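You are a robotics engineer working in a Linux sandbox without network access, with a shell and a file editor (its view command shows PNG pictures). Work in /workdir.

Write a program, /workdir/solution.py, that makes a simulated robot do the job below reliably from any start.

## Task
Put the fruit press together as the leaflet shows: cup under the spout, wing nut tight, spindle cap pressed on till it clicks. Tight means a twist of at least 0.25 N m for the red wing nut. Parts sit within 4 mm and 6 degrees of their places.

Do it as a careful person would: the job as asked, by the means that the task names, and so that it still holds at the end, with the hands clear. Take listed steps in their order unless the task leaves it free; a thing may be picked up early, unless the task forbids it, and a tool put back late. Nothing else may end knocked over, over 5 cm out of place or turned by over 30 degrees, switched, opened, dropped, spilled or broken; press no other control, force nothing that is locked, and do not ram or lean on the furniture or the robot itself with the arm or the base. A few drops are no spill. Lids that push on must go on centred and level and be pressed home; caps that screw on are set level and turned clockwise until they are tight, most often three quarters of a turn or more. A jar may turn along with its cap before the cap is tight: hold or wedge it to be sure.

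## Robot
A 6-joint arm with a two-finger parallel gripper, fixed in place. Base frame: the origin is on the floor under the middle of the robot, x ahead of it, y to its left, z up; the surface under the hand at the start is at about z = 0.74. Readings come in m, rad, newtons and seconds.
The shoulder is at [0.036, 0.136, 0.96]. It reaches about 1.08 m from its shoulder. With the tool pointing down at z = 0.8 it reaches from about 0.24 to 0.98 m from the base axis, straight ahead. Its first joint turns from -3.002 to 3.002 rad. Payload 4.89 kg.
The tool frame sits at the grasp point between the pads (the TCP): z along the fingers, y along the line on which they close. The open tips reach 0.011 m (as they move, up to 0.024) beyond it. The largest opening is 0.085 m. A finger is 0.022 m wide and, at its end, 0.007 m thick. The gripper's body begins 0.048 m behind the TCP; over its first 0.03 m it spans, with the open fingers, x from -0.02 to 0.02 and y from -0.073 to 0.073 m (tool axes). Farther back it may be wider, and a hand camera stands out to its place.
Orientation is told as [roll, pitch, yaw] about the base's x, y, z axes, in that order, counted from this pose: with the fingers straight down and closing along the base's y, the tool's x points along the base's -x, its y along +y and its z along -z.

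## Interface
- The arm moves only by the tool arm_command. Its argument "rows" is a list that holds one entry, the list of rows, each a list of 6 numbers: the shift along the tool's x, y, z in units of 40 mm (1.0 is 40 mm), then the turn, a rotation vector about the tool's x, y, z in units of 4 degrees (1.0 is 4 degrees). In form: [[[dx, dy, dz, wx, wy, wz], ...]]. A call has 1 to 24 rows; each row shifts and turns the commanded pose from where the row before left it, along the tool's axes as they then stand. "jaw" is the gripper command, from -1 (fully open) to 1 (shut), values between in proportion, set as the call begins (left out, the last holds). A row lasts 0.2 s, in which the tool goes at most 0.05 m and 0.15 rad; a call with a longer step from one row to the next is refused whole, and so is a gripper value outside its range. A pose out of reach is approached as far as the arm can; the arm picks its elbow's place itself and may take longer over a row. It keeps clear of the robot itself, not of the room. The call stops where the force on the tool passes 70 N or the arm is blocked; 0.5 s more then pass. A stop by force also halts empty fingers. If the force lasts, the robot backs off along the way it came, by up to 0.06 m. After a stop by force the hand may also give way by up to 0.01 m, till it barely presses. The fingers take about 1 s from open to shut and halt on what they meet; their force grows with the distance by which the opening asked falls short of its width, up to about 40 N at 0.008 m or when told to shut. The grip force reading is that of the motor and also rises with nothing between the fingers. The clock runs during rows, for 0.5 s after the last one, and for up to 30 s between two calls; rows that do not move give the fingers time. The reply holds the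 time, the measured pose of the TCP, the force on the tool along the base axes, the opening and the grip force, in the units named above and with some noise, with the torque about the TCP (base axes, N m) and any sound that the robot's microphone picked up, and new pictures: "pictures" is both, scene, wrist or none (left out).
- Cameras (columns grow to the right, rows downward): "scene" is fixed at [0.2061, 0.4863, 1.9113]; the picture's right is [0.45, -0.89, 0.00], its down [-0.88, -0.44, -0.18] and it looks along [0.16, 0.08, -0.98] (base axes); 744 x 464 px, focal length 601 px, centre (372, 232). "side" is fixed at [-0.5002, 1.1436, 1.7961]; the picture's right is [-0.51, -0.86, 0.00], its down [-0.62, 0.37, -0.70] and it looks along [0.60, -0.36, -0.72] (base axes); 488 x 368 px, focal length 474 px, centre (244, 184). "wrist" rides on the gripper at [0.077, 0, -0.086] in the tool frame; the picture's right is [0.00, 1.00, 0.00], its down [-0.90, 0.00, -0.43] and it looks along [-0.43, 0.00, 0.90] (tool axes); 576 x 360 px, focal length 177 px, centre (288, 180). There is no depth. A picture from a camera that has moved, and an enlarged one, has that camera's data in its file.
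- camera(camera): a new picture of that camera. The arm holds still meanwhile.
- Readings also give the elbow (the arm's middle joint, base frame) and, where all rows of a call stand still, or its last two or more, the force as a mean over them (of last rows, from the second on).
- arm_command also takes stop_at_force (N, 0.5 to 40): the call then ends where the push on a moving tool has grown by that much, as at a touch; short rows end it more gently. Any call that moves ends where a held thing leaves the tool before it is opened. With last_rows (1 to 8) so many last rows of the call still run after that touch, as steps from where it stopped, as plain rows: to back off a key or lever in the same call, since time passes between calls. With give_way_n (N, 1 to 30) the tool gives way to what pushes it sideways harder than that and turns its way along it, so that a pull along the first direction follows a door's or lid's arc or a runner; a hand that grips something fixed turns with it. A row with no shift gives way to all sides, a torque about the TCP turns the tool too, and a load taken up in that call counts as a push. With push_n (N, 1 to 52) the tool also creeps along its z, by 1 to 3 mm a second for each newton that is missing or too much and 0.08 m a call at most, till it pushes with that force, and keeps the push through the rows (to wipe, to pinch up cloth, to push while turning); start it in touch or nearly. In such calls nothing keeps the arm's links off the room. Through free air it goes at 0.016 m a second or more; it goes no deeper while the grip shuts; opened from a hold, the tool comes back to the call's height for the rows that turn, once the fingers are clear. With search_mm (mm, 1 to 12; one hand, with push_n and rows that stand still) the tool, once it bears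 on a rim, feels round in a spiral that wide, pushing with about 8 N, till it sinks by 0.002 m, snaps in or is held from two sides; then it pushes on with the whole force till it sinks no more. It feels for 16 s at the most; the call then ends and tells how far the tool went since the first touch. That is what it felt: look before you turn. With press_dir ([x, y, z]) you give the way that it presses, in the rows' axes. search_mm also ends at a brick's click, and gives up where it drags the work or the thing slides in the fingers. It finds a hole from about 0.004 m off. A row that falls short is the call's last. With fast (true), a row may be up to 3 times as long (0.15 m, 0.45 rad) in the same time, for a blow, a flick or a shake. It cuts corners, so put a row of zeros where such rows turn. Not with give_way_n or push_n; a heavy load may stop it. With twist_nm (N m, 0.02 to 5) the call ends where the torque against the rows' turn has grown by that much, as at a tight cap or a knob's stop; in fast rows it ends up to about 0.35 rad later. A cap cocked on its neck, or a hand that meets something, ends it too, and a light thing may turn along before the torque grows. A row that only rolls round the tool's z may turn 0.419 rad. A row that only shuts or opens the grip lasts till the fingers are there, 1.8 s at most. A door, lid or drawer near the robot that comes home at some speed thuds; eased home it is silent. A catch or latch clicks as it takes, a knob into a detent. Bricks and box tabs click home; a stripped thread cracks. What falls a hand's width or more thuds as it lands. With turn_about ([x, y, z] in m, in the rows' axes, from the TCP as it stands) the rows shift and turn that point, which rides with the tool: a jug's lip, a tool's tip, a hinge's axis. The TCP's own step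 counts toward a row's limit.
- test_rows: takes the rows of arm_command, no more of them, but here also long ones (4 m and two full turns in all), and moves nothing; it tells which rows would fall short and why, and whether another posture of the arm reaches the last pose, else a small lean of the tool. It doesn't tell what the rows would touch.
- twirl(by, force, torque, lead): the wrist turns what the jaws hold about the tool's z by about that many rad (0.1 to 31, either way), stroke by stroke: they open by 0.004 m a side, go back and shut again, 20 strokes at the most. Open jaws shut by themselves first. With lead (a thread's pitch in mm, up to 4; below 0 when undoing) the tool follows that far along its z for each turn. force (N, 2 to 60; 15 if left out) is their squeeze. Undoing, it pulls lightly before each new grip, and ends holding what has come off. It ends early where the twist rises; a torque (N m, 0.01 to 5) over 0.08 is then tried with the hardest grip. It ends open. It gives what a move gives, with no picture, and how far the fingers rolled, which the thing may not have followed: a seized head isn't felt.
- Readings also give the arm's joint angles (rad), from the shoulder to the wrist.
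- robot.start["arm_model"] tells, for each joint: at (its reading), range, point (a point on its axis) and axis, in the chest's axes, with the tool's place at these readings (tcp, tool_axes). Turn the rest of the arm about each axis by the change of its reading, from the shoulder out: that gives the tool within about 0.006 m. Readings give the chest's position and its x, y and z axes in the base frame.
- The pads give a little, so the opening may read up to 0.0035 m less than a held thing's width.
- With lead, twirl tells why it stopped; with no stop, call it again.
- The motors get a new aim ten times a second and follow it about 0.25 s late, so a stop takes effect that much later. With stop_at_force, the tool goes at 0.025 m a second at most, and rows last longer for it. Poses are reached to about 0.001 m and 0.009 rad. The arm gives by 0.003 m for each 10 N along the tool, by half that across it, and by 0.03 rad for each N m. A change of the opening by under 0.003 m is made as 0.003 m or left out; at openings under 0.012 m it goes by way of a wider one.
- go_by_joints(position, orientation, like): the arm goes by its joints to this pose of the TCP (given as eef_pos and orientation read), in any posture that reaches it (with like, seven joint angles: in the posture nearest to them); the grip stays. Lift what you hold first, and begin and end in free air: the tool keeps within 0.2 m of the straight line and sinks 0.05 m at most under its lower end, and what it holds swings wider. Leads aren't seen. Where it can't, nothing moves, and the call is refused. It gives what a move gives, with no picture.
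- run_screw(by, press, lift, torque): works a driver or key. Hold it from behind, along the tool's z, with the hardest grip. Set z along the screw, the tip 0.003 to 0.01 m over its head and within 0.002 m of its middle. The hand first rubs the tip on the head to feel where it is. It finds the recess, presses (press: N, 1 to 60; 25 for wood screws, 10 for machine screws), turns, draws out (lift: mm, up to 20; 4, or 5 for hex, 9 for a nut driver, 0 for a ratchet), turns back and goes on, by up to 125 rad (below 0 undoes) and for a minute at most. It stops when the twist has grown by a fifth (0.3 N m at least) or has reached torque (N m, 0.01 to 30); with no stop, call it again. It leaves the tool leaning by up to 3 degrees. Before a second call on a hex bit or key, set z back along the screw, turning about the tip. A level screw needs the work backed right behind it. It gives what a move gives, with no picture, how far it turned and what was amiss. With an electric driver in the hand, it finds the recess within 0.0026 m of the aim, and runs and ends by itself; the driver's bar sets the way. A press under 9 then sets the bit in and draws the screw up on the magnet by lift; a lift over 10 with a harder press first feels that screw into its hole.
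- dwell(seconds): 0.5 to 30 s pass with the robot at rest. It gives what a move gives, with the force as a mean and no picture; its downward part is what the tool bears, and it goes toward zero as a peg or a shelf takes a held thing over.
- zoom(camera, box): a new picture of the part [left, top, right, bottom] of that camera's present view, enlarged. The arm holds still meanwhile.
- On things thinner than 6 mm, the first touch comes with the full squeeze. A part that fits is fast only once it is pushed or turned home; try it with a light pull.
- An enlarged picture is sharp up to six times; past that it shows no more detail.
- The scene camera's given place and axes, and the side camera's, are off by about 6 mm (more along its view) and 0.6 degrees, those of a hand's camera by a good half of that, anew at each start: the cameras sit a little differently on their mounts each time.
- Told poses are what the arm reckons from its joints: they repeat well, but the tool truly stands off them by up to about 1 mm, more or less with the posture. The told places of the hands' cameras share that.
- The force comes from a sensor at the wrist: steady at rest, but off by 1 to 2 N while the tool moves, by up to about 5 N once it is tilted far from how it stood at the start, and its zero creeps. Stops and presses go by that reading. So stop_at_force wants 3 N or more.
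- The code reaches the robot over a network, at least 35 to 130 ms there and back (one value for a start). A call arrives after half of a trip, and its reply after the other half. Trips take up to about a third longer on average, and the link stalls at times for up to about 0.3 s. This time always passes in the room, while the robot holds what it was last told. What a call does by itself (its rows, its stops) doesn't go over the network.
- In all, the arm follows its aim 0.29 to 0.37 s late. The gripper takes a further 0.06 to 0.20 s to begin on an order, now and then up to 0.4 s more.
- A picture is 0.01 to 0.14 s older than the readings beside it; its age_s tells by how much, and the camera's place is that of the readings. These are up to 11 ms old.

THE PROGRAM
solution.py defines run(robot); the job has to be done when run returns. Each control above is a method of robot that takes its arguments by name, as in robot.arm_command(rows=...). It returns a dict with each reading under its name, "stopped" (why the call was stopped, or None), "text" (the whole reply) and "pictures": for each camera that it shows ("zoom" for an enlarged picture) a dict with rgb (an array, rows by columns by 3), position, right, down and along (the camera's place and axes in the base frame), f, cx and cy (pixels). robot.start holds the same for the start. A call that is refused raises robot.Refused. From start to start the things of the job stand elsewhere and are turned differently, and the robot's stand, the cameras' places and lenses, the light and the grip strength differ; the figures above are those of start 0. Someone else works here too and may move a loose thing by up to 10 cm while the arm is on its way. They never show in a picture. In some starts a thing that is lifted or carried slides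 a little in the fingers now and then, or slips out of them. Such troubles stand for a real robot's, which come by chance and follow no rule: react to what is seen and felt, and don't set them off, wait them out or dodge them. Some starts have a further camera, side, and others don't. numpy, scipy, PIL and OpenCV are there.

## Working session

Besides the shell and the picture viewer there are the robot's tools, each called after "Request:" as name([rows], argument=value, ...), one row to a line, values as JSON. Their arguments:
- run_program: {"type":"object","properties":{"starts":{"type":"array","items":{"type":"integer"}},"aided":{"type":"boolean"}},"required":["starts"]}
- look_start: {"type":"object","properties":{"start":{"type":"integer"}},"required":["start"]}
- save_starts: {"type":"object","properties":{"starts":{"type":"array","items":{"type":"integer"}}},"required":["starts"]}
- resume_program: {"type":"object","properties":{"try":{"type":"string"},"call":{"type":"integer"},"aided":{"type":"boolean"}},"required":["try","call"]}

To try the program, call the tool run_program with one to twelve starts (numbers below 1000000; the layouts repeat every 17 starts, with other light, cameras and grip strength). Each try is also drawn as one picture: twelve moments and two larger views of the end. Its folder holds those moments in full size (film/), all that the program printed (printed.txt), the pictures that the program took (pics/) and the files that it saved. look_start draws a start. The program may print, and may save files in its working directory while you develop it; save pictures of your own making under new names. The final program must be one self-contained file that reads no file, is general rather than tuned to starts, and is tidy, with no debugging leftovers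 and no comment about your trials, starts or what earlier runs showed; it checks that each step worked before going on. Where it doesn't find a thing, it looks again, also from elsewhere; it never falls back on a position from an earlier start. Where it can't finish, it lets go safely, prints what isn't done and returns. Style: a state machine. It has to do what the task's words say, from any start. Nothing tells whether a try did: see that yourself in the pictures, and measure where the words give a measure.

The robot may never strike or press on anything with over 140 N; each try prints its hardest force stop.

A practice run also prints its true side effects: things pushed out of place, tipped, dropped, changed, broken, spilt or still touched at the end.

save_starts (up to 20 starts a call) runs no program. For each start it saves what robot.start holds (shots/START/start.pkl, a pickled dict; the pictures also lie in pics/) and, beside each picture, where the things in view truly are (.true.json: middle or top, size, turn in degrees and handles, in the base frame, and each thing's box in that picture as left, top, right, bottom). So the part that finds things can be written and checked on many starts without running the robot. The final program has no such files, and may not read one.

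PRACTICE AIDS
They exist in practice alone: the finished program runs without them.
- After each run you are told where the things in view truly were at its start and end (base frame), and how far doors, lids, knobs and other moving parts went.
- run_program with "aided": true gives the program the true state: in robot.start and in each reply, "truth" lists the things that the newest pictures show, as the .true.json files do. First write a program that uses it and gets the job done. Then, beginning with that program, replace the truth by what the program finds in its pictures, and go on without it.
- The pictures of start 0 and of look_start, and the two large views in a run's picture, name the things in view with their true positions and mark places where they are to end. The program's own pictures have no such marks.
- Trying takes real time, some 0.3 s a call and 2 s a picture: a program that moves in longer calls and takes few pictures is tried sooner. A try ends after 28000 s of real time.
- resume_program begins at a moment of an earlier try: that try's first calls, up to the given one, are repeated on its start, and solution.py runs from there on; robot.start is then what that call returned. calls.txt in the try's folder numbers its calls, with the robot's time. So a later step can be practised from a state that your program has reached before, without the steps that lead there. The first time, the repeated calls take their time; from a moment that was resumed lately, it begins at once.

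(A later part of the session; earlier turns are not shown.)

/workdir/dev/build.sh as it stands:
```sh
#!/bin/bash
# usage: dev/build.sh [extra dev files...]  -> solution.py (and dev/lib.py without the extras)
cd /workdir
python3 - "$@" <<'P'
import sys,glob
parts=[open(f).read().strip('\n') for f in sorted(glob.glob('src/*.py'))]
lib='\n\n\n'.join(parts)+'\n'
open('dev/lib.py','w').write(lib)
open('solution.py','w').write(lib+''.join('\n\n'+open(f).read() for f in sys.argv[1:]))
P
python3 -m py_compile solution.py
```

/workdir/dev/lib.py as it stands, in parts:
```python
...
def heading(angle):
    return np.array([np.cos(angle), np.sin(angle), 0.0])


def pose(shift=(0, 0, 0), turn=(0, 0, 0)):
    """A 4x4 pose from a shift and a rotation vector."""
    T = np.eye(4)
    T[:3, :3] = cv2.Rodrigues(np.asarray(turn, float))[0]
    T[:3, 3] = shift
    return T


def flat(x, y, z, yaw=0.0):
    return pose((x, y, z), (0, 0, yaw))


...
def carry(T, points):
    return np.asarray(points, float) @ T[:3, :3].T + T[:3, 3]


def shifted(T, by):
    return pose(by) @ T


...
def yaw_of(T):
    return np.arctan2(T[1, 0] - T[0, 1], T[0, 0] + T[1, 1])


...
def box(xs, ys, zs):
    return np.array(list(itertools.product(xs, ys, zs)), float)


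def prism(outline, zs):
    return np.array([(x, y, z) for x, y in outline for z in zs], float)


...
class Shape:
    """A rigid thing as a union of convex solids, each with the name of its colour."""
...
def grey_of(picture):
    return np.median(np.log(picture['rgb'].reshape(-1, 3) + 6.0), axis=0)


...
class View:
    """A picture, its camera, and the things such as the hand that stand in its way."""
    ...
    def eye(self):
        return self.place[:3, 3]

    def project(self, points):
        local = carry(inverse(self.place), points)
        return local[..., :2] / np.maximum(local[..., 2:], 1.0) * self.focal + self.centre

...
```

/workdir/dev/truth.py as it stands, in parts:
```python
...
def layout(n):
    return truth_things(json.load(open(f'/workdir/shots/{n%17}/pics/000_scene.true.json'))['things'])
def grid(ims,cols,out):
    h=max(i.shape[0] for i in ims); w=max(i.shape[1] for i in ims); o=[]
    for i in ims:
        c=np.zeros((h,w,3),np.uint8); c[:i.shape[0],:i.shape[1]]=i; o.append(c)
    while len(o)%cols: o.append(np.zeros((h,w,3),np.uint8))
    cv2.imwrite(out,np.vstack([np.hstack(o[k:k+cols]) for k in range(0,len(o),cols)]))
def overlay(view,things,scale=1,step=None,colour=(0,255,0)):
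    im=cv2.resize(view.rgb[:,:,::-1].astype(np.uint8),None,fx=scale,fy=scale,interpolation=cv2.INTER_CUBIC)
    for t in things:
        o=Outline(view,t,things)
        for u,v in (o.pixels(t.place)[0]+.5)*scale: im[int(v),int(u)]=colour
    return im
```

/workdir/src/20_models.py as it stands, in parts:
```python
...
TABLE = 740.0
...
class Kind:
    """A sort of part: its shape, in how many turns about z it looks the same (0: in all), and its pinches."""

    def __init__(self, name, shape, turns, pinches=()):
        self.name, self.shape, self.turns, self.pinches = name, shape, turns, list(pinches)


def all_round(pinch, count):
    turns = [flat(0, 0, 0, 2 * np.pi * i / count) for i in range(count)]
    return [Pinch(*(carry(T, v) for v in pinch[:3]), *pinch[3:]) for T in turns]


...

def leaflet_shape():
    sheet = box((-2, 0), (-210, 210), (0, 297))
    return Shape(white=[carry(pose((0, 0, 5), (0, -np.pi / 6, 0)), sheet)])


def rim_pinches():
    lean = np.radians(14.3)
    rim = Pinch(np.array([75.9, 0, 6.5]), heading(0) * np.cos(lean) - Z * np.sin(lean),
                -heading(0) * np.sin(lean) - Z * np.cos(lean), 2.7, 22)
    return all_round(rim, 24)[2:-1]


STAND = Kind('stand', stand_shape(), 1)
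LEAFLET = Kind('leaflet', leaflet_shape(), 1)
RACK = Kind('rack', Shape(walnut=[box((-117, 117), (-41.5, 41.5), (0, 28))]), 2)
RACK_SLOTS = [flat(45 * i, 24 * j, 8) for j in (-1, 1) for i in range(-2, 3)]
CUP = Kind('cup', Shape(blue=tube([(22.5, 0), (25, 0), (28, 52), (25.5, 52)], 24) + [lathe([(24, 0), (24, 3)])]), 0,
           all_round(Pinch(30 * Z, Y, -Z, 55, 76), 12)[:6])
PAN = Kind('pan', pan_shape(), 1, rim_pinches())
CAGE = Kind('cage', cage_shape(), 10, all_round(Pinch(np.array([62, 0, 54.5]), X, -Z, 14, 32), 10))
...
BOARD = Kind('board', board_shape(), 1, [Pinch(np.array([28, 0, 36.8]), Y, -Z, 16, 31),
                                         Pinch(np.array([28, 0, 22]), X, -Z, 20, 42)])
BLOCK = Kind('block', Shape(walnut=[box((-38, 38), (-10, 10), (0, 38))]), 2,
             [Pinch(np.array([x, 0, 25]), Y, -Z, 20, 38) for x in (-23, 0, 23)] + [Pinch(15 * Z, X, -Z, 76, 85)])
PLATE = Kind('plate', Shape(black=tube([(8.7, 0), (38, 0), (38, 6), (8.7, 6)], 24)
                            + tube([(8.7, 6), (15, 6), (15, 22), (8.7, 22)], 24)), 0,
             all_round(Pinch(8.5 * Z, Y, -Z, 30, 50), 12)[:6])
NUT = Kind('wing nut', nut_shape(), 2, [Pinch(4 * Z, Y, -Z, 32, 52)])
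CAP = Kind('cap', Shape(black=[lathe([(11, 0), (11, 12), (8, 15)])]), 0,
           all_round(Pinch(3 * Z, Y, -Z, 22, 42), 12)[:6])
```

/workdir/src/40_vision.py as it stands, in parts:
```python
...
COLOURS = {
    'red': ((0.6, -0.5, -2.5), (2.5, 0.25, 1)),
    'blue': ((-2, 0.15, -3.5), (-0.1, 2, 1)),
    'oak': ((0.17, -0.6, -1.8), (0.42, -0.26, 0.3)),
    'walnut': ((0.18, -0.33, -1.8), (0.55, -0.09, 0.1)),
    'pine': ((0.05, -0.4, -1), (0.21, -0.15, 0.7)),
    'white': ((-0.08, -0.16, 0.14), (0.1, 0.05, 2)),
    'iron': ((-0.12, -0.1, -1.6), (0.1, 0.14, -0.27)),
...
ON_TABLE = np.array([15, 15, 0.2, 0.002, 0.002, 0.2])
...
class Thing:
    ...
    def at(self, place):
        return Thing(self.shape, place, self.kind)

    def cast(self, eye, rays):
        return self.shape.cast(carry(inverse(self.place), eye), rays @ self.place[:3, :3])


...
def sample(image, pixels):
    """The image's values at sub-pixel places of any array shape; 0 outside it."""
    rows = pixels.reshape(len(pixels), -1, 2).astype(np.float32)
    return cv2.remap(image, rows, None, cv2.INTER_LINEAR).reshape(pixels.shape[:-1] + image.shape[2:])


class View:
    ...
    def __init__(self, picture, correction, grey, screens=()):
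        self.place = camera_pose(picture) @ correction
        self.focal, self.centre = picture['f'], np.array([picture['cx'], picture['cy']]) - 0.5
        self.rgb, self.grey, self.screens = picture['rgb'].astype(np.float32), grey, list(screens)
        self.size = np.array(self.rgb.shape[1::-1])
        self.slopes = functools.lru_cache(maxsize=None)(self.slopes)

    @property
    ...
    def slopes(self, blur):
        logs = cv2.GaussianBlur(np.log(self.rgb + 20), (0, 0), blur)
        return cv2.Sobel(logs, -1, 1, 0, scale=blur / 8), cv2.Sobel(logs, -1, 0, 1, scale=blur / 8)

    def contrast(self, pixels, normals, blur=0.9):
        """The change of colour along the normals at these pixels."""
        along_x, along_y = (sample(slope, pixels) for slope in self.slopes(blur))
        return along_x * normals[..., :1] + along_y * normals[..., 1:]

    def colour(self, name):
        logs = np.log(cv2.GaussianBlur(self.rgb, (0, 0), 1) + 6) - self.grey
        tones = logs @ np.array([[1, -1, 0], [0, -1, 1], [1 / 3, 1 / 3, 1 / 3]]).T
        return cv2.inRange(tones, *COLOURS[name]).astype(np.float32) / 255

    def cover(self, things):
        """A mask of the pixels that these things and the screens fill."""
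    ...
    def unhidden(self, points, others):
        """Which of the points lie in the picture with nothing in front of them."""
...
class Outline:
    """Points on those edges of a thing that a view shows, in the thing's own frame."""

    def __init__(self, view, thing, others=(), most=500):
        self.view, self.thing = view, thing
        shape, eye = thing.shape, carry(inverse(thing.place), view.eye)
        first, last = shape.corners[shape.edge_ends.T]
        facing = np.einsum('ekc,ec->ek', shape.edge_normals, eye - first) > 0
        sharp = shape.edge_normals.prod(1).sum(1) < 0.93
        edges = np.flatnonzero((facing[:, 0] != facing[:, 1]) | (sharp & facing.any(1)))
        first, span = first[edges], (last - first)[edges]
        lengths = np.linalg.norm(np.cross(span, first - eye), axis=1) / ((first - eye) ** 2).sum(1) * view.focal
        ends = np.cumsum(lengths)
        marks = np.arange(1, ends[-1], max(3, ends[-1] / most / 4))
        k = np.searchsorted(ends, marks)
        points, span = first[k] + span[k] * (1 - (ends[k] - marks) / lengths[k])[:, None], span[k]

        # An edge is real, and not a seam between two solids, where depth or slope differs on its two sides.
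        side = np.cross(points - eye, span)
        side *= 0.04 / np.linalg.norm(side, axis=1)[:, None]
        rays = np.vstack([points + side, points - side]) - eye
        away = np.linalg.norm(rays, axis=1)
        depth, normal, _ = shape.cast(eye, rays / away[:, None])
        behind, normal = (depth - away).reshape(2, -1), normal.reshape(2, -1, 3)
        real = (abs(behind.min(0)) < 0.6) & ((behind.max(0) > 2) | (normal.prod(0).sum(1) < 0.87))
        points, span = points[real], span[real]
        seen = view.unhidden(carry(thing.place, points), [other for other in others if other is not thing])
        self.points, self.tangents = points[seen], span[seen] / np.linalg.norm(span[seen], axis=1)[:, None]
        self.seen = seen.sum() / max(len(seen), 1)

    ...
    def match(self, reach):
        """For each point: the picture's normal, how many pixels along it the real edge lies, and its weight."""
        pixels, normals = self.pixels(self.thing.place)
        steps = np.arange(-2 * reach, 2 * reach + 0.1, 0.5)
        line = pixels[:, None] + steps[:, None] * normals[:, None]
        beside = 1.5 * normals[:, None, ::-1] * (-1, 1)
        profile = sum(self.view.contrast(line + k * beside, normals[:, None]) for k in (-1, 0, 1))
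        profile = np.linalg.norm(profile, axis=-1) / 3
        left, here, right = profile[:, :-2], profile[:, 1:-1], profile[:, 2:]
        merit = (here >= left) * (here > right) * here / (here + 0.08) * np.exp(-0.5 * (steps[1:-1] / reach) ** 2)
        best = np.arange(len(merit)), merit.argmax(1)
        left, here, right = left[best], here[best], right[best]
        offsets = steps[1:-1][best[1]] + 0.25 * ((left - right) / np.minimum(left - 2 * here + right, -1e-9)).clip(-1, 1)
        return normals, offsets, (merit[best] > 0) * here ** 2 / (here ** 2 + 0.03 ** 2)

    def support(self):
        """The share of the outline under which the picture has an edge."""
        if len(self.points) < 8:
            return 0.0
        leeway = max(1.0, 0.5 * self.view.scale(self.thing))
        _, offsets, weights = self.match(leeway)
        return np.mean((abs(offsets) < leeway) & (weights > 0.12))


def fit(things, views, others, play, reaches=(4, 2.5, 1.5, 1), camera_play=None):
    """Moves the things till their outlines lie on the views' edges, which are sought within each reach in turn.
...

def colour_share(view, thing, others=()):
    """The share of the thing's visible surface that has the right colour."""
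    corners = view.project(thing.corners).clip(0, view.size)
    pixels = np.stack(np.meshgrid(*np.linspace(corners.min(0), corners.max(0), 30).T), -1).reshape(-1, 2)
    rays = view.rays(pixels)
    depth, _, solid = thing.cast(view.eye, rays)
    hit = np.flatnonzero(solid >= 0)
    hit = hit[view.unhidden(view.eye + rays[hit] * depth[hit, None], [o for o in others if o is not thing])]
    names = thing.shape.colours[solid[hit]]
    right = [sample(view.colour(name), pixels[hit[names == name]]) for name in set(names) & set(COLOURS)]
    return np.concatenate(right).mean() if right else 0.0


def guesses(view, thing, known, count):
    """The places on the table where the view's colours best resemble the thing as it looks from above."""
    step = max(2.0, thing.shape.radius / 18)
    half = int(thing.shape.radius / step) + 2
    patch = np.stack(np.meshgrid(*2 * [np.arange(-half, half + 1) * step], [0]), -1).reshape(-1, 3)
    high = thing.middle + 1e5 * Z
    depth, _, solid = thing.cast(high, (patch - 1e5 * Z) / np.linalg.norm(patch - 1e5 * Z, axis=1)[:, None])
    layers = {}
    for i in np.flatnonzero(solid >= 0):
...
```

View /workdir/pics/m1.png

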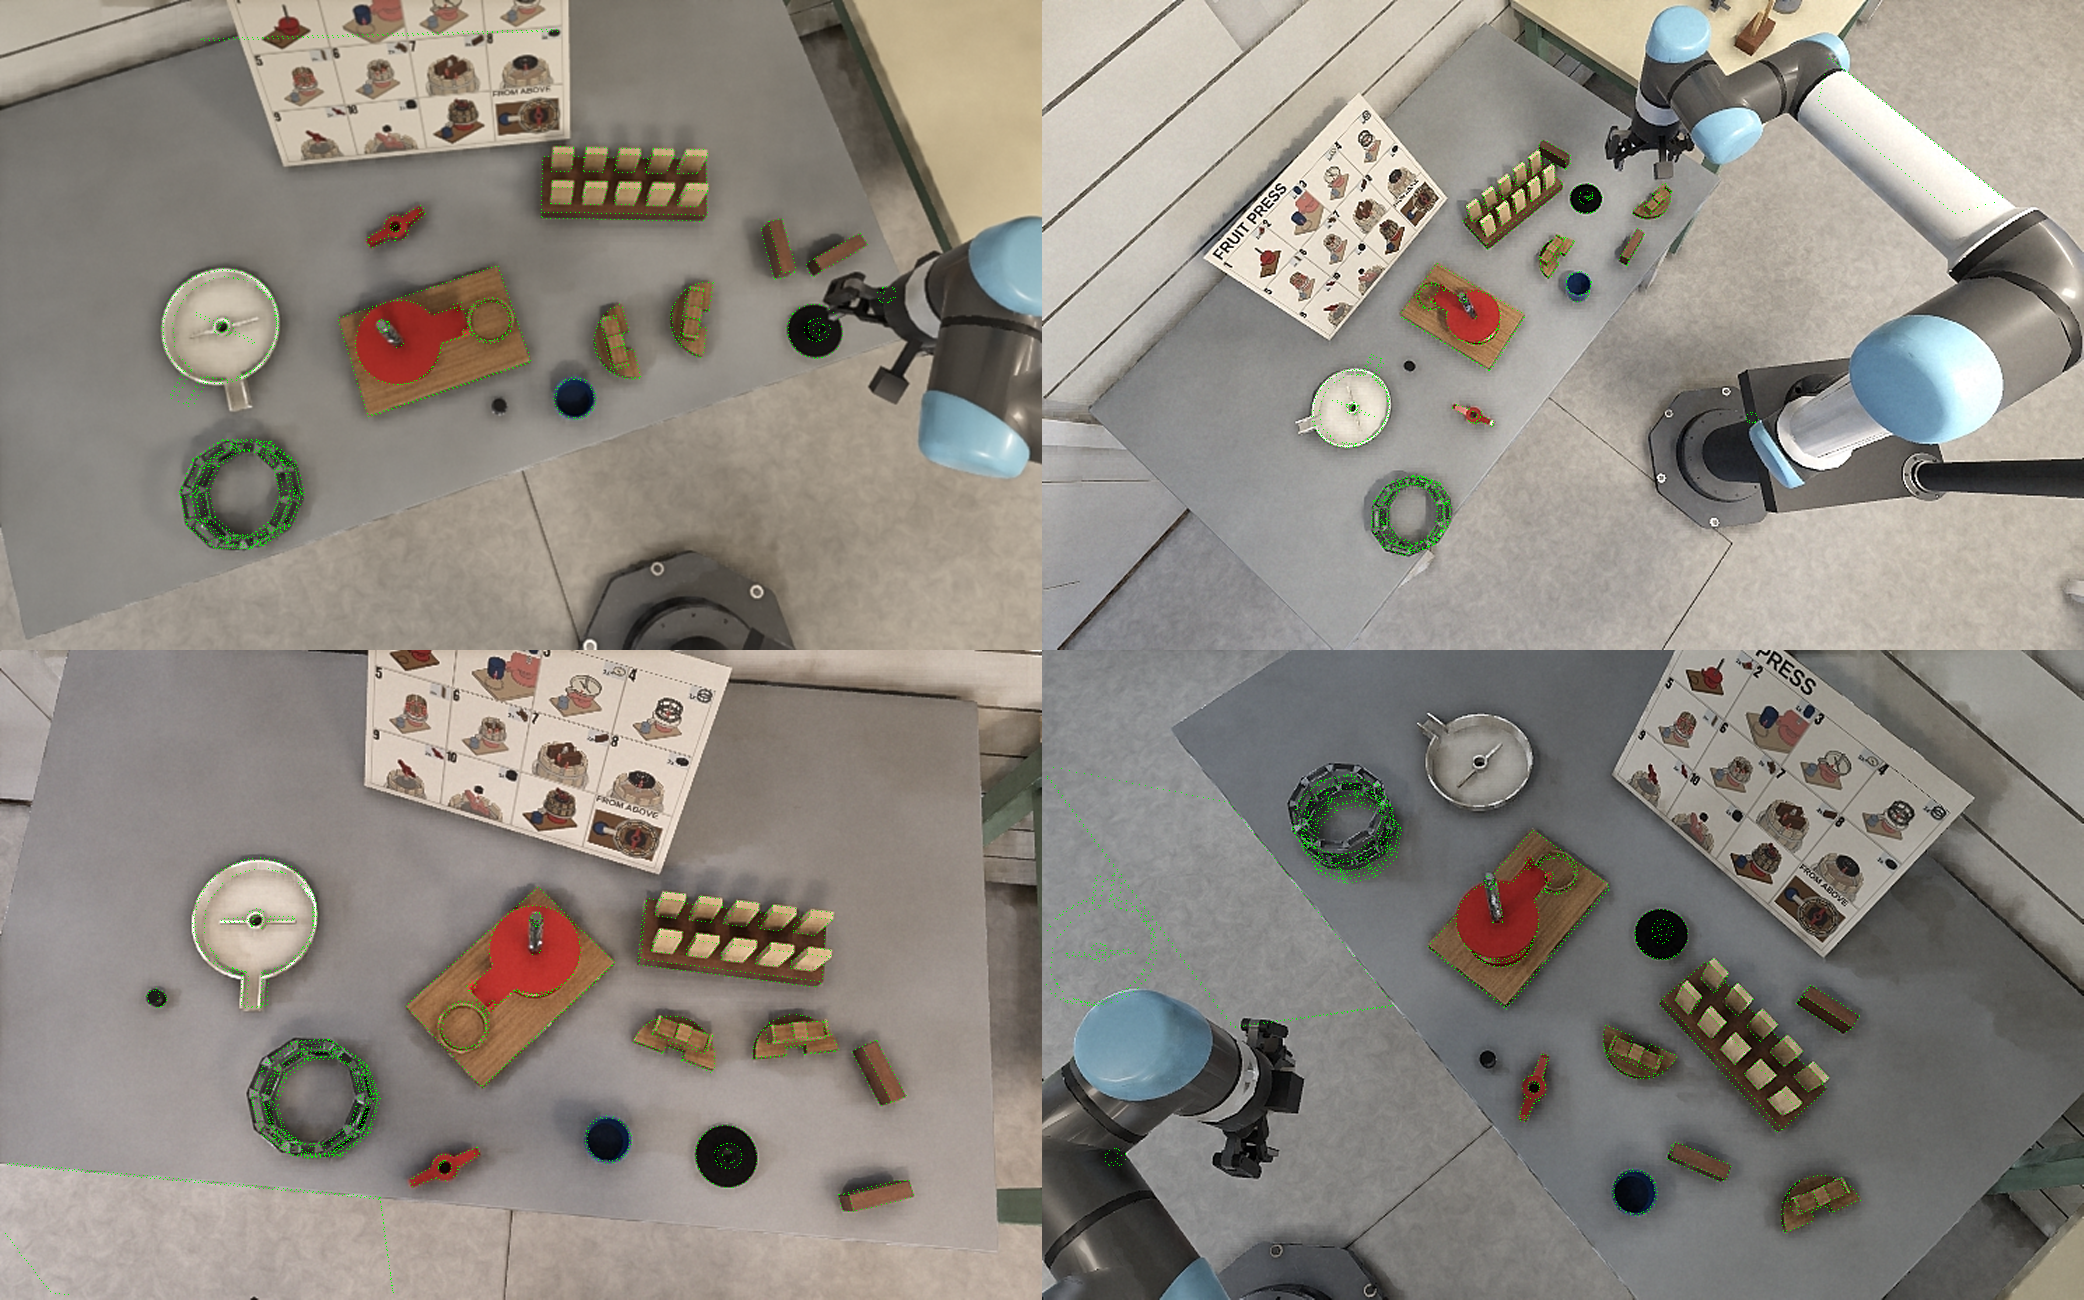

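```bash
cd /workdir/dev && cat > lf.py <<'E'
from truth import *
from scipy.optimize import least_squares
# corners of the sheet: largest bright quadrilateral, refined by hand-free line fits
ims=[]
for n in (1,6,7,8,9,18):
    s=pickle.load(open(f'../shots/{n}/start.pkl','rb')); ims.append(s['pictures']['scene']['rgb'][:,:,::-1])
C={1:[(206,241),(289,141),(229,66),(115,184)],6:[(172,220),(309,118),(252,17),(77,134)],7:[(222,203),(386,139),(360,22),(161,91)],9:[(159,295),(297,186),(236,89),(54,218)],8:[(532,324),(354,349),(359,423),(578,387)]}
for n,c in C.items():
    s=pickle.load(open(f'../shots/{n}/start.pkl','rb')); p=s['pictures']['scene']; v=View(p,np.eye(4),grey_of(p))
    def f(x):
        P=carry(flat(x[0],x[1],740,x[2])@pose((0,0,5),(0,x[5],0)),[(0,x[3]/2,0),(0,-x[3]/2,0),(0,-x[3]/2,x[4]),(0,x[3]/2,x[4])])
        return (v.project(P)-c).ravel()
    r=least_squares(f,[600,800,.8,420,297,.5]); print(n,r.x[:2],np.degrees(r.x[2]),r.x[3:5],np.degrees(r.x[5]),abs(r.fun).max())
E
python3 lf.py
```

```text
1 [491.76 876.56] 48.49610407203583 [417.87 306.02] 26.277384077999383 1.1323498086795212
6 [526.6  777.78] 45.00064454523273 [417.51 302.55] 28.32409523101305 1.4202434575572056
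7 [594.03 764.62] 37.758669759004846 [419.59 294.27] 32.29973764553128 0.7175308564566762
9 [445.74 846.14] 33.8040019464315 [421.94 308.27] 26.275870016956627 0.6937711924079508
8 [550.78 860.14] 34.34045273853926 [430.66 285.17] 33.4197421863582 1.5282652929068377
```

```bash
cd /workdir && python3 - <<'E'
import re
s=open('src/20_models.py').read()
s=s.replace("pose((0, 0, 5), (0, -np.pi / 6, 0))","pose((0, 0, 5), (0, np.pi / 6, 0))").replace("box((-2, 0), (-210, 210), (0, 297))","box((0, 0.5), (-210, 210), (0, 297))")
s=s.replace('''    """A sort of part: its shape, in how many turns about z it looks the same (0: in all), and its pinches."""

    def __init__(self, name, shape, turns, pinches=()):
        self.name, self.shape, self.turns, self.pinches = name, shape, turns, list(pinches)
''','''    """A sort of part: its shape, in how many turns about z it looks the same (0: in all), and its pinches."""

    def __init__(self, name, shape, turns, pinches=()):
        self.name, self.shape, self.turns, self.pinches = name, shape, turns, list(pinches)

    def yaws(self, step):
        """The turns about z that look different, about `step` apart."""
        period = 2 * np.pi / self.turns if self.turns else step
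        return np.linspace(0, period, round(period / step), endpoint=False)
''')
open('src/20_models.py','w').write(s)
s=open('src/40_vision.py').read()
i=s.index('def guesses(')
s=s[:i]+'''def marks_from_above(thing, step):
    """What the thing shows from straight above: per channel, points about its middle and their values."""
    size = int(2 * thing.shape.radius / step) + 4
    above = dict(position=(thing.middle + 1e4 * Z) / 1000, right=X, down=-Y, along=-Z, f=1e4 / step,
                 cx=size / 2 + 4, cy=size / 2 + 4, rgb=np.zeros((size + 8, size + 8, 3)))
    view = View(above, np.eye(4), 0)
    points, names = surface(view, thing)
    marks = {name: (points[names == name], np.ones((names == name).sum()) / len(names)) for name in set(names)}
    outline = Outline(view, thing, spacing=0.7)
    along = outline.tangents @ thing.place[:3, :3].T @ (1, 1j, 0)
    marks['edge'] = carry(thing.place, outline.points), along ** 2 / len(along)
    return {name: (points - thing.middle * (1, 1, 0), values) for name, (points, values) in marks.items()}


def guesses(view, thing, known, area, step, count):
    """The places in an area (centre, radius) where the view's colours and edges best resemble the thing's."""
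    half = int(thing.shape.radius / step) + 2
    cells = int(area[1] / step) + half
    offsets = np.arange(-cells, cells + 1) * step
    ground = np.stack(np.meshgrid(area[0][0] + offsets, area[0][1] + offsets, [0]), -1)[:, :, 0]
    unexplained = 1 - view.cover(known)
    blur = step * view.focal / np.linalg.norm(view.eye - (*area[0][:2], TABLE)) / 2

    def plan(name, height):
        pixels = view.project(ground + height * Z)
        if name != 'edge':
            image = sample(view.colour(name) * unexplained, pixels)
            return image - 0.8 * cv2.GaussianBlur(image, (0, 0), half / 3)
        edges = sample(cv2.GaussianBlur(view.edges * unexplained[..., None], (0, 0), blur), pixels) @ (1, 1j)
        x_axis = np.gradient(pixels, axis=1) @ (1, 1j)
        return 2 * max(1, blur) * edges * np.exp(-2j * np.angle(x_axis))

    yaws = thing.kind.yaws(np.radians(9))
    merit = np.zeros((len(yaws),) + ground.shape[:2], np.float32)
    for name, (points, values) in marks_from_above(thing, step).items():
        levels = np.round(points[:, 2] / (4 * step))
        for level in set(levels):
            image, layer = plan(name, points[levels == level, 2].mean()), levels == level
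            for i, yaw in enumerate(yaws):
                column, row, _ = np.round(carry(flat(0, 0, 0, yaw), points[layer]) / step + half).astype(int).T
                kernel = np.zeros((2 * half + 1,) * 2, complex)
                np.add.at(kernel, (row, column), values[layer] * np.exp(2j * yaw * (name == 'edge')))
                merit[i] += cv2.filter2D(np.float32(image.real), -1, kernel.real)
                if name == 'edge':
                    merit[i] -= cv2.filter2D(np.float32(image.imag), -1, kernel.imag)

    merit *= np.hypot(*np.meshgrid(offsets, offsets)) < area[1]
    found = []
    while len(found) < count and merit.max() > 0.15:
        i, row, column = np.unravel_index(merit.argmax(), merit.shape)
        found.append((flat(*ground[row, column, :2], 0, yaws[i]) @ shifted(thing.place, -thing.middle * (1, 1, 0)),merit.max()))
        apart = abs(np.arange(len(yaws)) - i)
        merit[np.ix_(np.minimum(apart, len(yaws) - apart) <= len(yaws) // 8,
                     abs(offsets - offsets[row]) < half * step / 2, abs(offsets - offsets[column]) < half * step / 2)] = 0
    return found


def detect(view, thing, known, area, count=5):
    """Copies of the thing wherever the view may show it, each with a mark from 0 to 1 for the likeness."""
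    step = max(2.0, thing.shape.radius / 25)
    for place, merit in guesses(view, thing, known, area, step, count):
        candidate = thing.at(place)
        fit([candidate], [view], known, ON_TABLE, (1.5 * step, step, step / 2, 1.5, 1))
        outline = Outline(view, candidate, known)
        yield candidate, outline.seen, outline.support(), colour_share(view, candidate, known), merit
'''
i=s.index('def colour_share('); j=s.index('def marks_from_above')
s=s[:i]+'''def surface(view, thing, others=(), most=60):
    """Points on the thing's visible surface, and the names of their colours."""
    corners = view.project(thing.corners).clip(0, view.size)
    pixels = np.stack(np.meshgrid(*np.linspace(corners.min(0), corners.max(0), most).T), -1).reshape(-1, 2)
    rays = view.rays(pixels)
    depth, _, solid = thing.cast(view.eye, rays)
    hit = (solid >= 0) & np.isin(thing.shape.colours[solid], list(COLOURS))
    points, names = view.eye + rays[hit] * depth[hit, None], thing.shape.colours[solid[hit]]
    seen = view.unhidden(points, [other for other in others if other is not thing])
    return points[seen], names[seen]


def colour_share(view, thing, others=()):
    """The share of the thing's visible surface that has the right colour."""
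    points, names = surface(view, thing, others, 30)
    right = [sample(view.colour(name), view.project(points[names == name])) for name in set(names)]
    return np.concatenate(right).mean() if right else 0.0


'''+s[j:]
s=s.replace("def __init__(self, view, thing, others=(), most=500):","def __init__(self, view, thing, others=(), most=500, spacing=3):").replace("max(3, ends[-1] / most / 4)","max(spacing, ends[-1] / most / 4)")
s=s.replace('''        self.slopes = functools.lru_cache(maxsize=None)(self.slopes)
''','''        self.slopes, self.colour = map(functools.lru_cache(maxsize=None), (self.slopes, self.colour))
''')
s=s.replace('''    def colour(self, name):''','''    @functools.cached_property
    def edges(self):
        """Per pixel, the edge's direction as cosine and sine of the doubled angle, times its clearness."""
        along_x, along_y = self.slopes(0.9)
        doubled = np.dstack([(along_y ** 2 - along_x ** 2).sum(2), -2 * (along_x * along_y).sum(2)])
        return doubled / (np.linalg.norm(doubled, axis=2, keepdims=True) + 0.05 ** 2)

    def colour(self, name):''')
s=s.replace("'white': ((-0.08, -0.16, 0.14), (0.1, 0.05, 2)),","'white': ((-0.08, -0.16, 0.05), (0.1, 0.05, 2)),")
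open('src/40_vision.py','w').write(s)
E
dev/build.sh; cd dev; cat > d1.py <<'E'
from truth import *
import time
FULL=Kind('full',Shape(walnut=RACK.shape.solids,pine=[carry(T,box((-14,14),(-4.5,4.5),(20,88))) for T in RACK_SLOTS]),2)
ims=[]
for n in map(int,sys.argv[1:]):
    s=pickle.load(open(f'../shots/{n}/start.pkl','rb')); p=s['pictures']['scene']
    v=View(p,np.eye(4),grey_of(p)); known=[]; tr=layout(n); print('start',n)
    for k,num in((STAND,1),(FULL,1),(LEAFLET,1),(PAN,1),(CAGE,1),(CUP,1),(PLATE,1),(NUT,1),(BOARD,2),(BLOCK,2),(CAP,1)):
        t0=time.time()
        R=sorted(detect(v,Thing(k.shape,flat(0,0,TABLE),k),known,(780*heading(.9),650)),key=lambda r:-r[2]*r[3]*min(1,r[1]/.6))
        if k in(LEAFLET,PAN,CAGE,CAP,STAND): print('%-9s %.1fs'%(k.name,time.time()-t0),' | '.join('%d,%d,%d s%.1f e%.2f c%.2f m%.2f'%(*r[0].place[:2,3],np.degrees(yaw_of(r[0].place)),*r[1:]) for r in R[:4]))
        c=0
        for r in R:
            if c<num and all(np.linalg.norm(r[0].middle-o.middle)>30 for o in known): known.append(r[0]); c+=1
    ims.append(overlay(v,known,1.2))
grid(ims,2,'../pics/m1.png')
E
python3 d1.py 0 1 3 5
```

```text
start 0
stand     1.6s 287,707,-44 s1.0 e0.79 c0.89 m2.28 | 348,648,135 s1.0 e0.59 c0.45 m1.31 | 288,706,26 s1.0 e0.41 c0.53 m0.79 | 287,707,-134 s1.0 e0.27 c0.50 m0.77
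leaflet   2.3s 623,1197,-134 s0.5 e0.61 c0.82 m1.19 | 593,843,-147 s1.0 e0.61 c0.52 m1.25 | 317,989,43 s0.9 e0.32 c0.14 m1.36 | 908,206,135 s0.7 e0.98 c0.03 m1.64
pan       3.4s 201,950,-136 s1.0 e0.65 c0.91 m1.46 | 201,950,36 s1.0 e0.61 c0.90 m1.32 | 201,950,107 s1.0 e0.53 c0.90 m1.30 | 201,950,-36 s1.0 e0.51 c0.89 m1.27
cage      0.8s 18,802,26 s1.0 e0.60 c0.94 m1.19 | 31,789,9 s1.0 e0.47 c0.84 m1.12 | 29,789,18 s1.0 e0.47 c0.79 m1.21 | 29,789,0 s1.0 e0.46 c0.81 m1.06
cap       0.2s 278,556,-1 s1.0 e0.67 c0.40 m1.93 | 612,868,0 s1.0 e0.35 c0.05 m1.56 | 177,270,0 s1.0 e0.71 c0.00 m1.39 | 211,140,0 s1.0 e0.62 c0.00 m1.59
start 1
stand     1.8s 331,686,53 s1.0 e0.81 c0.84 m1.54 | 331,684,-37 s1.0 e0.51 c0.53 m0.60 | 377,750,-127 s1.0 e0.52 c0.43 m0.90 | 324,684,143 s1.0 e0.42 c0.45 m0.57
leaflet   2.2s 934,1013,-135 s1.0 e0.69 c0.89 m1.72 | 800,1157,-134 s1.0 e0.75 c0.82 m1.92 | 655,1302,-134 s1.0 e0.65 c0.86 m1.78 | 495,889,45 s1.0 e0.65 c0.67 m1.68
pan       3.3s 177,958,106 s1.0 e0.60 c0.92 m1.31 | 175,961,-71 s1.0 e0.56 c0.89 m1.18 | 175,961,9 s1.0 e0.50 c0.91 m1.16 | 177,961,-160 s1.0 e0.51 c0.89 m1.13
cage      0.8s -50,838,17 s1.0 e0.68 c0.98 m1.29 | -51,839,9 s1.0 e0.66 c0.98 m1.22 | -51,839,25 s1.0 e0.63 c0.96 m1.16 | -51,839,0 s1.0 e0.59 c0.95 m1.11
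cap       0.2s 254,842,0 s1.0 e0.88 c0.56 m1.91 | 541,936,0 s1.0 e0.67 c0.11 m1.84 | 589,886,0 s1.0 e0.73 c0.02 m1.44 | 474,996,0 s1.0 e0.77 c0.00 m1.61
start 3
stand     1.5s 543,667,-177 s1.0 e0.76 c0.92 m2.13 | 461,663,3 s1.0 e0.56 c0.50 m1.18 | 545,669,-80 s1.0 e0.40 c0.49 m0.91 | 589,456,-171 s1.0 e0.25 c0.00 m0.97
leaflet   1.8s 957,865,-136 s0.9 e0.41 c0.54 m1.30 | 681,860,-144 s1.0 e0.36 c0.44 m1.32 | 752,672,35 s0.8 e0.34 c0.37 m1.44 | 1100,733,-136 s0.9 e0.45 c0.27 m1.94
pan       3.1s 301,949,-127 s1.0 e0.63 c0.88 m1.55 | 303,949,53 s1.0 e0.62 c0.88 m1.36 | 303,950,-54 s1.0 e0.52 c0.86 m1.29 | 301,949,125 s1.0 e0.49 c0.89 m1.32
cage      0.8s 219,707,9 s1.0 e0.64 c0.92 m1.23 | 219,707,18 s1.0 e0.61 c0.94 m1.21 | 219,707,0 s1.0 e0.57 c0.91 m1.16 | 219,707,26 s1.0 e0.55 c0.92 m1.08
cap       0.2s 139,950,0 s1.0 e0.88 c0.61 m1.64 | 692,889,0 s1.0 e0.52 c0.07 m1.46 | 831,764,0 s1.0 e0.54 c0.02 m1.18 | 678,822,0 s1.0 e0.60 c0.00 m1.37
start 5
stand     1.8s 414,679,55 s1.0 e0.77 c0.91 m1.87 | 460,750,-124 s1.0 e0.51 c0.49 m1.12 | 415,673,145 s1.0 e0.41 c0.57 m0.78 | 709,424,-134 s1.0 e0.31 c0.00 m0.92
leaflet   2.0s 720,823,51 s0.8 e0.67 c0.68 m1.59 | 733,840,-130 s1.0 e0.79 c0.55 m1.59 | 1119,829,-134 s0.7 e0.46 c0.85 m1.22 | 913,765,45 s0.8 e0.65 c0.47 m1.57
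pan       2.7s 353,958,144 s1.0 e0.63 c0.75 m1.41 | 352,959,-35 s1.0 e0.59 c0.73 m1.21 | 353,958,72 s1.0 e0.53 c0.74 m1.18 | 353,958,16 s1.0 e0.53 c0.74 m1.13
cage      0.8s 165,837,9 s1.0 e0.62 c0.89 m0.93 | 176,820,27 s1.0 e0.57 c0.88 m0.98 | 185,809,18 s1.0 e0.52 c0.75 m0.99 | 197,802,0 s1.0 e0.39 c0.62 m0.91
cap       0.2s -73,327,0 s1.0 e0.75 c0.98 m1.02 | 102,339,0 s1.0 e0.73 c0.58 m1.09 | 414,499,0 s1.0 e0.54 c0.63 m1.63 | -49,358,0 s1.0 e0.38 c0.59 m1.01
```

```bash
cd /workdir/dev && cat > lf2.py <<'E'
from truth import *
from scipy.optimize import least_squares
C={1:[(206,241),(289,141),(229,66),(115,184)],7:[(222,203),(386,139),(360,22),(161,91)]}
ims=[]
for n,c in C.items():
    s=pickle.load(open(f'../shots/{n}/start.pkl','rb')); im=s['pictures']['scene']['rgb']
    H=cv2.getPerspectiveTransform(np.float32(c),np.float32([(0,594),(840,594),(840,0),(0,0)]))
    o=cv2.warpPerspective(im,H,(840,594),flags=cv2.INTER_CUBIC)[:,:,::-1].copy()
    for k in range(0,840,20): o[-6:,k]=(0,0,255) if k%100 else (255,0,0)
    for k in range(0,594,20): o[593-k,:6]=(0,0,255) if k%100 else (255,0,0)
    ims.append(o)
grid(ims,2,'../pics/m1.png')
E
python3 lf2.py
```

```text
(no output)
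```

View /workdir/pics/m1.png

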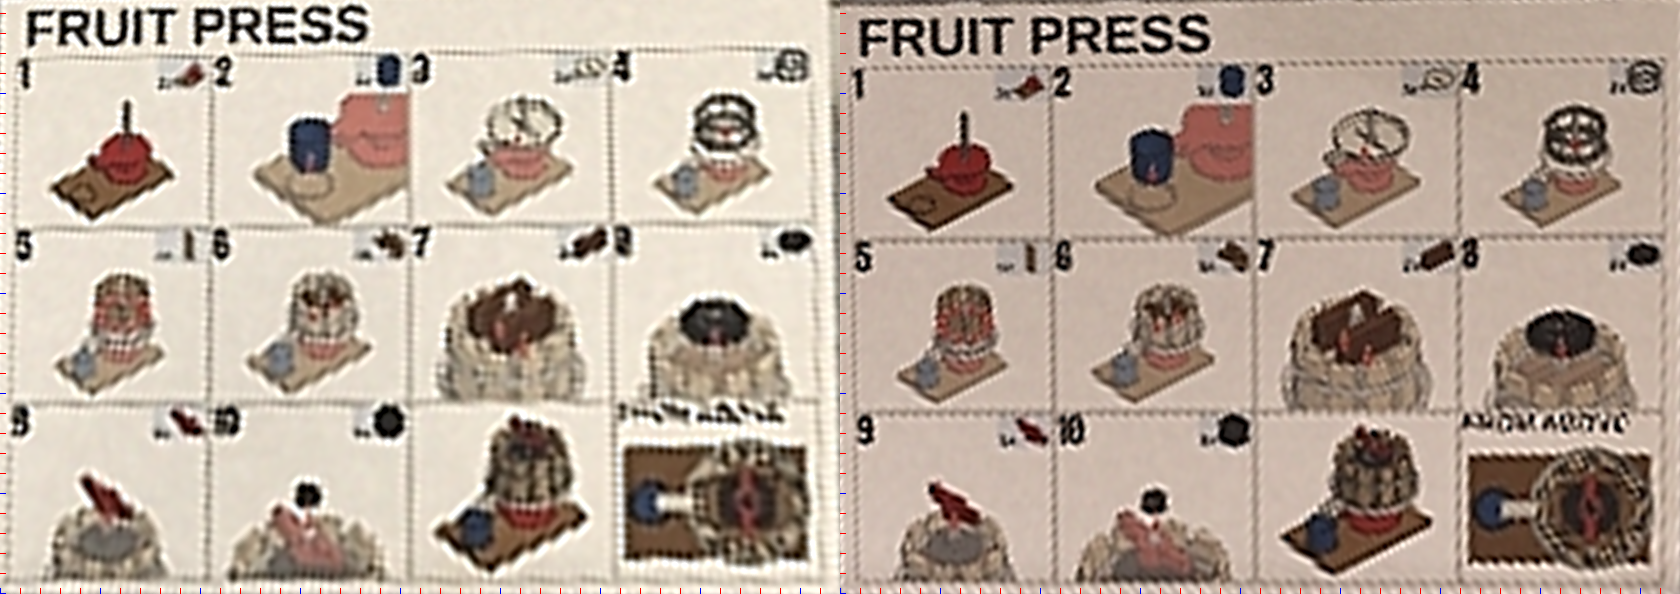

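```bash
cd /workdir && python3 - <<'E'
s=open('src/20_models.py').read()
i=s.index('def leaflet_shape'); j=s.index('def rim_pinches')
s=s[:i]+'''def leaflet_shape():
    """The sheet leans back along +x; low ridges stand for the lines between its panels."""
    lines = [prism([(0, y - 1), (-0.4, y), (0, y + 1)], (6, 265)) for y in (-102.5, 0, 102.5)]
    lines += [prism([(0, z - 1), (-0.4, z), (0, z + 1)], (-205, 205))[:, (0, 2, 1)] for z in (92, 178, 265)]
    lean = pose((0, 0, 5), (0, np.pi / 6, 0))
    return Shape(white=[carry(lean, solid) for solid in [box((0, 0.5), (-210, 210), (0, 297))] + lines])


'''+s[j:]
open('src/20_models.py','w').write(s)
s=open('src/40_vision.py').read()
s=s.replace('''        profile = sum(self.view.contrast(line + k * beside, normals[:, None]) for k in (-1, 0, 1))
        profile = np.linalg.norm(profile, axis=-1) / 3
''','''        slopes = [sum(sample(slope, line + k * beside) for k in (-1, 0, 1)) / 3 for slope in self.view.slopes(0.9)]
        profile = np.linalg.norm(slopes[0] * normals[:, :1, None] + slopes[1] * normals[:, 1:, None], axis=-1)
        aligned = (profile ** 2 / (np.square(slopes).sum((0, 3)) + 1e-9))[:, 1:-1] ** 4
''')
s=s.replace('''        merit = (here >= left) * (here > right) * here / (here + 0.08) * np.exp(-0.5 * (steps[1:-1] / reach) ** 2)
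''','''        peak = (here >= left) * (here > right) * aligned
        merit = peak * here / (here + 0.08) * np.exp(-0.5 * (steps[1:-1] / reach) ** 2)
''')
s=s.replace("return normals, offsets, (merit[best] > 0) * here ** 2 / (here ** 2 + 0.03 ** 2)","return normals, offsets, peak[best] * here ** 2 / (here ** 2 + 0.03 ** 2)")
s=s.replace("return np.mean((abs(offsets) < leeway) & (weights > 0.12))","return np.mean(np.exp(-(offsets / leeway) ** 4) * np.sqrt(weights))")
open('src/40_vision.py','w').write(s)
E
dev/build.sh; cd dev; python3 d1.py 0 1 3 5 | cut -c1-175
```

```text
start 0
stand     2.2s 288,707,-43 s1.0 e0.61 c0.89 m2.28 | 348,648,135 s1.0 e0.39 c0.45 m1.31 | 288,706,27 s1.0 e0.26 c0.53 m0.79 | 287,707,-133 s1.0 e0.20 c0.49 m0.77
leaflet   2.7s 707,922,-146 s1.0 e0.44 c0.94 m1.02 | 619,1079,-151 s1.0 e0.26 c0.66 m1.02 | 998,297,135 s0.5 e0.79 c0.08 m0.95 | 863,160,135 s0.9 e0.85 c0.06 m1.57
pan       3.4s 201,950,-136 s1.0 e0.52 c0.91 m1.46 | 201,950,35 s1.0 e0.47 c0.90 m1.32 | 201,950,106 s1.0 e0.44 c0.91 m1.30 | 201,950,162 s1.0 e0.42 c0.90 m1.28
cage      0.9s 18,802,25 s1.0 e0.41 c0.92 m1.19 | 29,789,18 s1.0 e0.29 c0.80 m1.21 | 31,789,9 s1.0 e0.27 c0.84 m1.12 | 29,789,0 s1.0 e0.26 c0.81 m1.06
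cap       0.3s 278,556,-1 s1.0 e0.65 c0.40 m1.93 | 612,868,0 s1.0 e0.30 c0.05 m1.56 | 177,270,0 s1.0 e0.53 c0.00 m1.39 | 211,140,0 s1.0 e0.52 c0.00 m1.59
start 1
stand     2.0s 331,686,53 s1.0 e0.64 c0.83 m1.54 | 330,683,-37 s1.0 e0.34 c0.52 m0.60 | 378,751,-127 s1.0 e0.37 c0.43 m0.90 | 324,684,143 s1.0 e0.30 c0.45 m0.57
leaflet   2.6s 831,1127,-134 s1.0 e0.71 c0.82 m1.08 | 694,1263,-134 s1.0 e0.65 c0.85 m1.06 | 495,889,45 s1.0 e0.49 c0.67 m1.06 | 716,1026,45 s1.0 e0.35 c0.79 m1.25
pan       3.4s 177,958,105 s1.0 e0.43 c0.92 m1.31 | 175,961,-71 s1.0 e0.39 c0.90 m1.18 | 175,960,7 s1.0 e0.37 c0.91 m1.16 | 176,961,-164 s1.0 e0.34 c0.89 m1.13
cage      0.8s -50,838,17 s1.0 e0.51 c0.98 m1.29 | -50,839,10 s1.0 e0.43 c0.98 m1.22 | -50,839,24 s1.0 e0.41 c0.97 m1.16 | -50,839,0 s1.0 e0.36 c0.95 m1.11
cap       0.3s 254,842,0 s1.0 e0.83 c0.56 m1.91 | 541,937,0 s1.0 e0.46 c0.11 m1.84 | 589,885,0 s1.0 e0.41 c0.02 m1.44 | 474,996,0 s1.0 e0.59 c0.00 m1.61
start 3
stand     2.0s 543,667,-177 s1.0 e0.57 c0.92 m2.13 | 461,663,3 s1.0 e0.40 c0.50 m1.18 | 545,669,-80 s1.0 e0.27 c0.48 m0.91 | 589,455,-171 s1.0 e0.14 c0.00 m0.97
leaflet   2.8s 702,748,33 s0.8 e0.39 c0.52 m0.90 | 986,834,-136 s1.0 e0.30 c0.50 m1.59 | 1128,688,-134 s0.8 e0.67 c0.16 m1.92 | 683,843,-151 s1.0 e0.22 c0.44 m1.04
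pan       3.2s 301,949,-128 s1.0 e0.50 c0.88 m1.55 | 303,949,52 s1.0 e0.47 c0.88 m1.36 | 301,948,125 s1.0 e0.40 c0.89 m1.32 | 303,950,-55 s1.0 e0.40 c0.86 m1.29
cage      0.9s 219,707,10 s1.0 e0.47 c0.91 m1.23 | 219,707,17 s1.0 e0.41 c0.93 m1.21 | 220,707,1 s1.0 e0.34 c0.92 m1.16 | 219,707,25 s1.0 e0.34 c0.92 m1.08
cap       0.3s 138,950,1 s1.0 e0.84 c0.61 m1.64 | 136,955,0 s1.0 e0.29 c0.49 m1.02 | 142,940,0 s1.0 e0.35 c0.36 m0.87 | 623,1053,0 s1.0 e0.43 c0.00 m0.89
start 5
stand     2.1s 414,679,55 s1.0 e0.61 c0.91 m1.87 | 415,673,146 s1.0 e0.29 c0.57 m0.78 | 459,750,-124 s1.0 e0.32 c0.49 m1.12 | 709,424,-134 s1.0 e0.21 c0.00 m0.92
leaflet   2.6s 1059,906,-137 s1.0 e0.21 c0.82 m1.03 | 729,836,-128 s1.0 e0.37 c0.42 m1.47 | 791,754,45 s1.0 e0.26 c0.52 m1.08 | 1093,772,-127 s0.7 e0.30 c0.20 m0.89
pan       3.2s 353,958,144 s1.0 e0.52 c0.75 m1.41 | 352,959,-34 s1.0 e0.46 c0.73 m1.21 | 353,959,71 s1.0 e0.40 c0.74 m1.18 | 353,959,-144 s1.0 e0.38 c0.73 m1.14
cage      0.8s 165,837,10 s1.0 e0.39 c0.88 m0.93 | 176,820,26 s1.0 e0.32 c0.88 m0.98 | 185,809,18 s1.0 e0.31 c0.75 m0.99 | 197,803,0 s1.0 e0.21 c0.63 m0.91
cap       0.3s 414,499,0 s1.0 e0.55 c0.63 m1.63 | 749,898,0 s1.0 e0.48 c0.20 m1.69 | 978,836,0 s1.0 e0.35 c0.10 m1.50 | 699,890,0 s1.0 e0.38 c0.07 m1.26
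```

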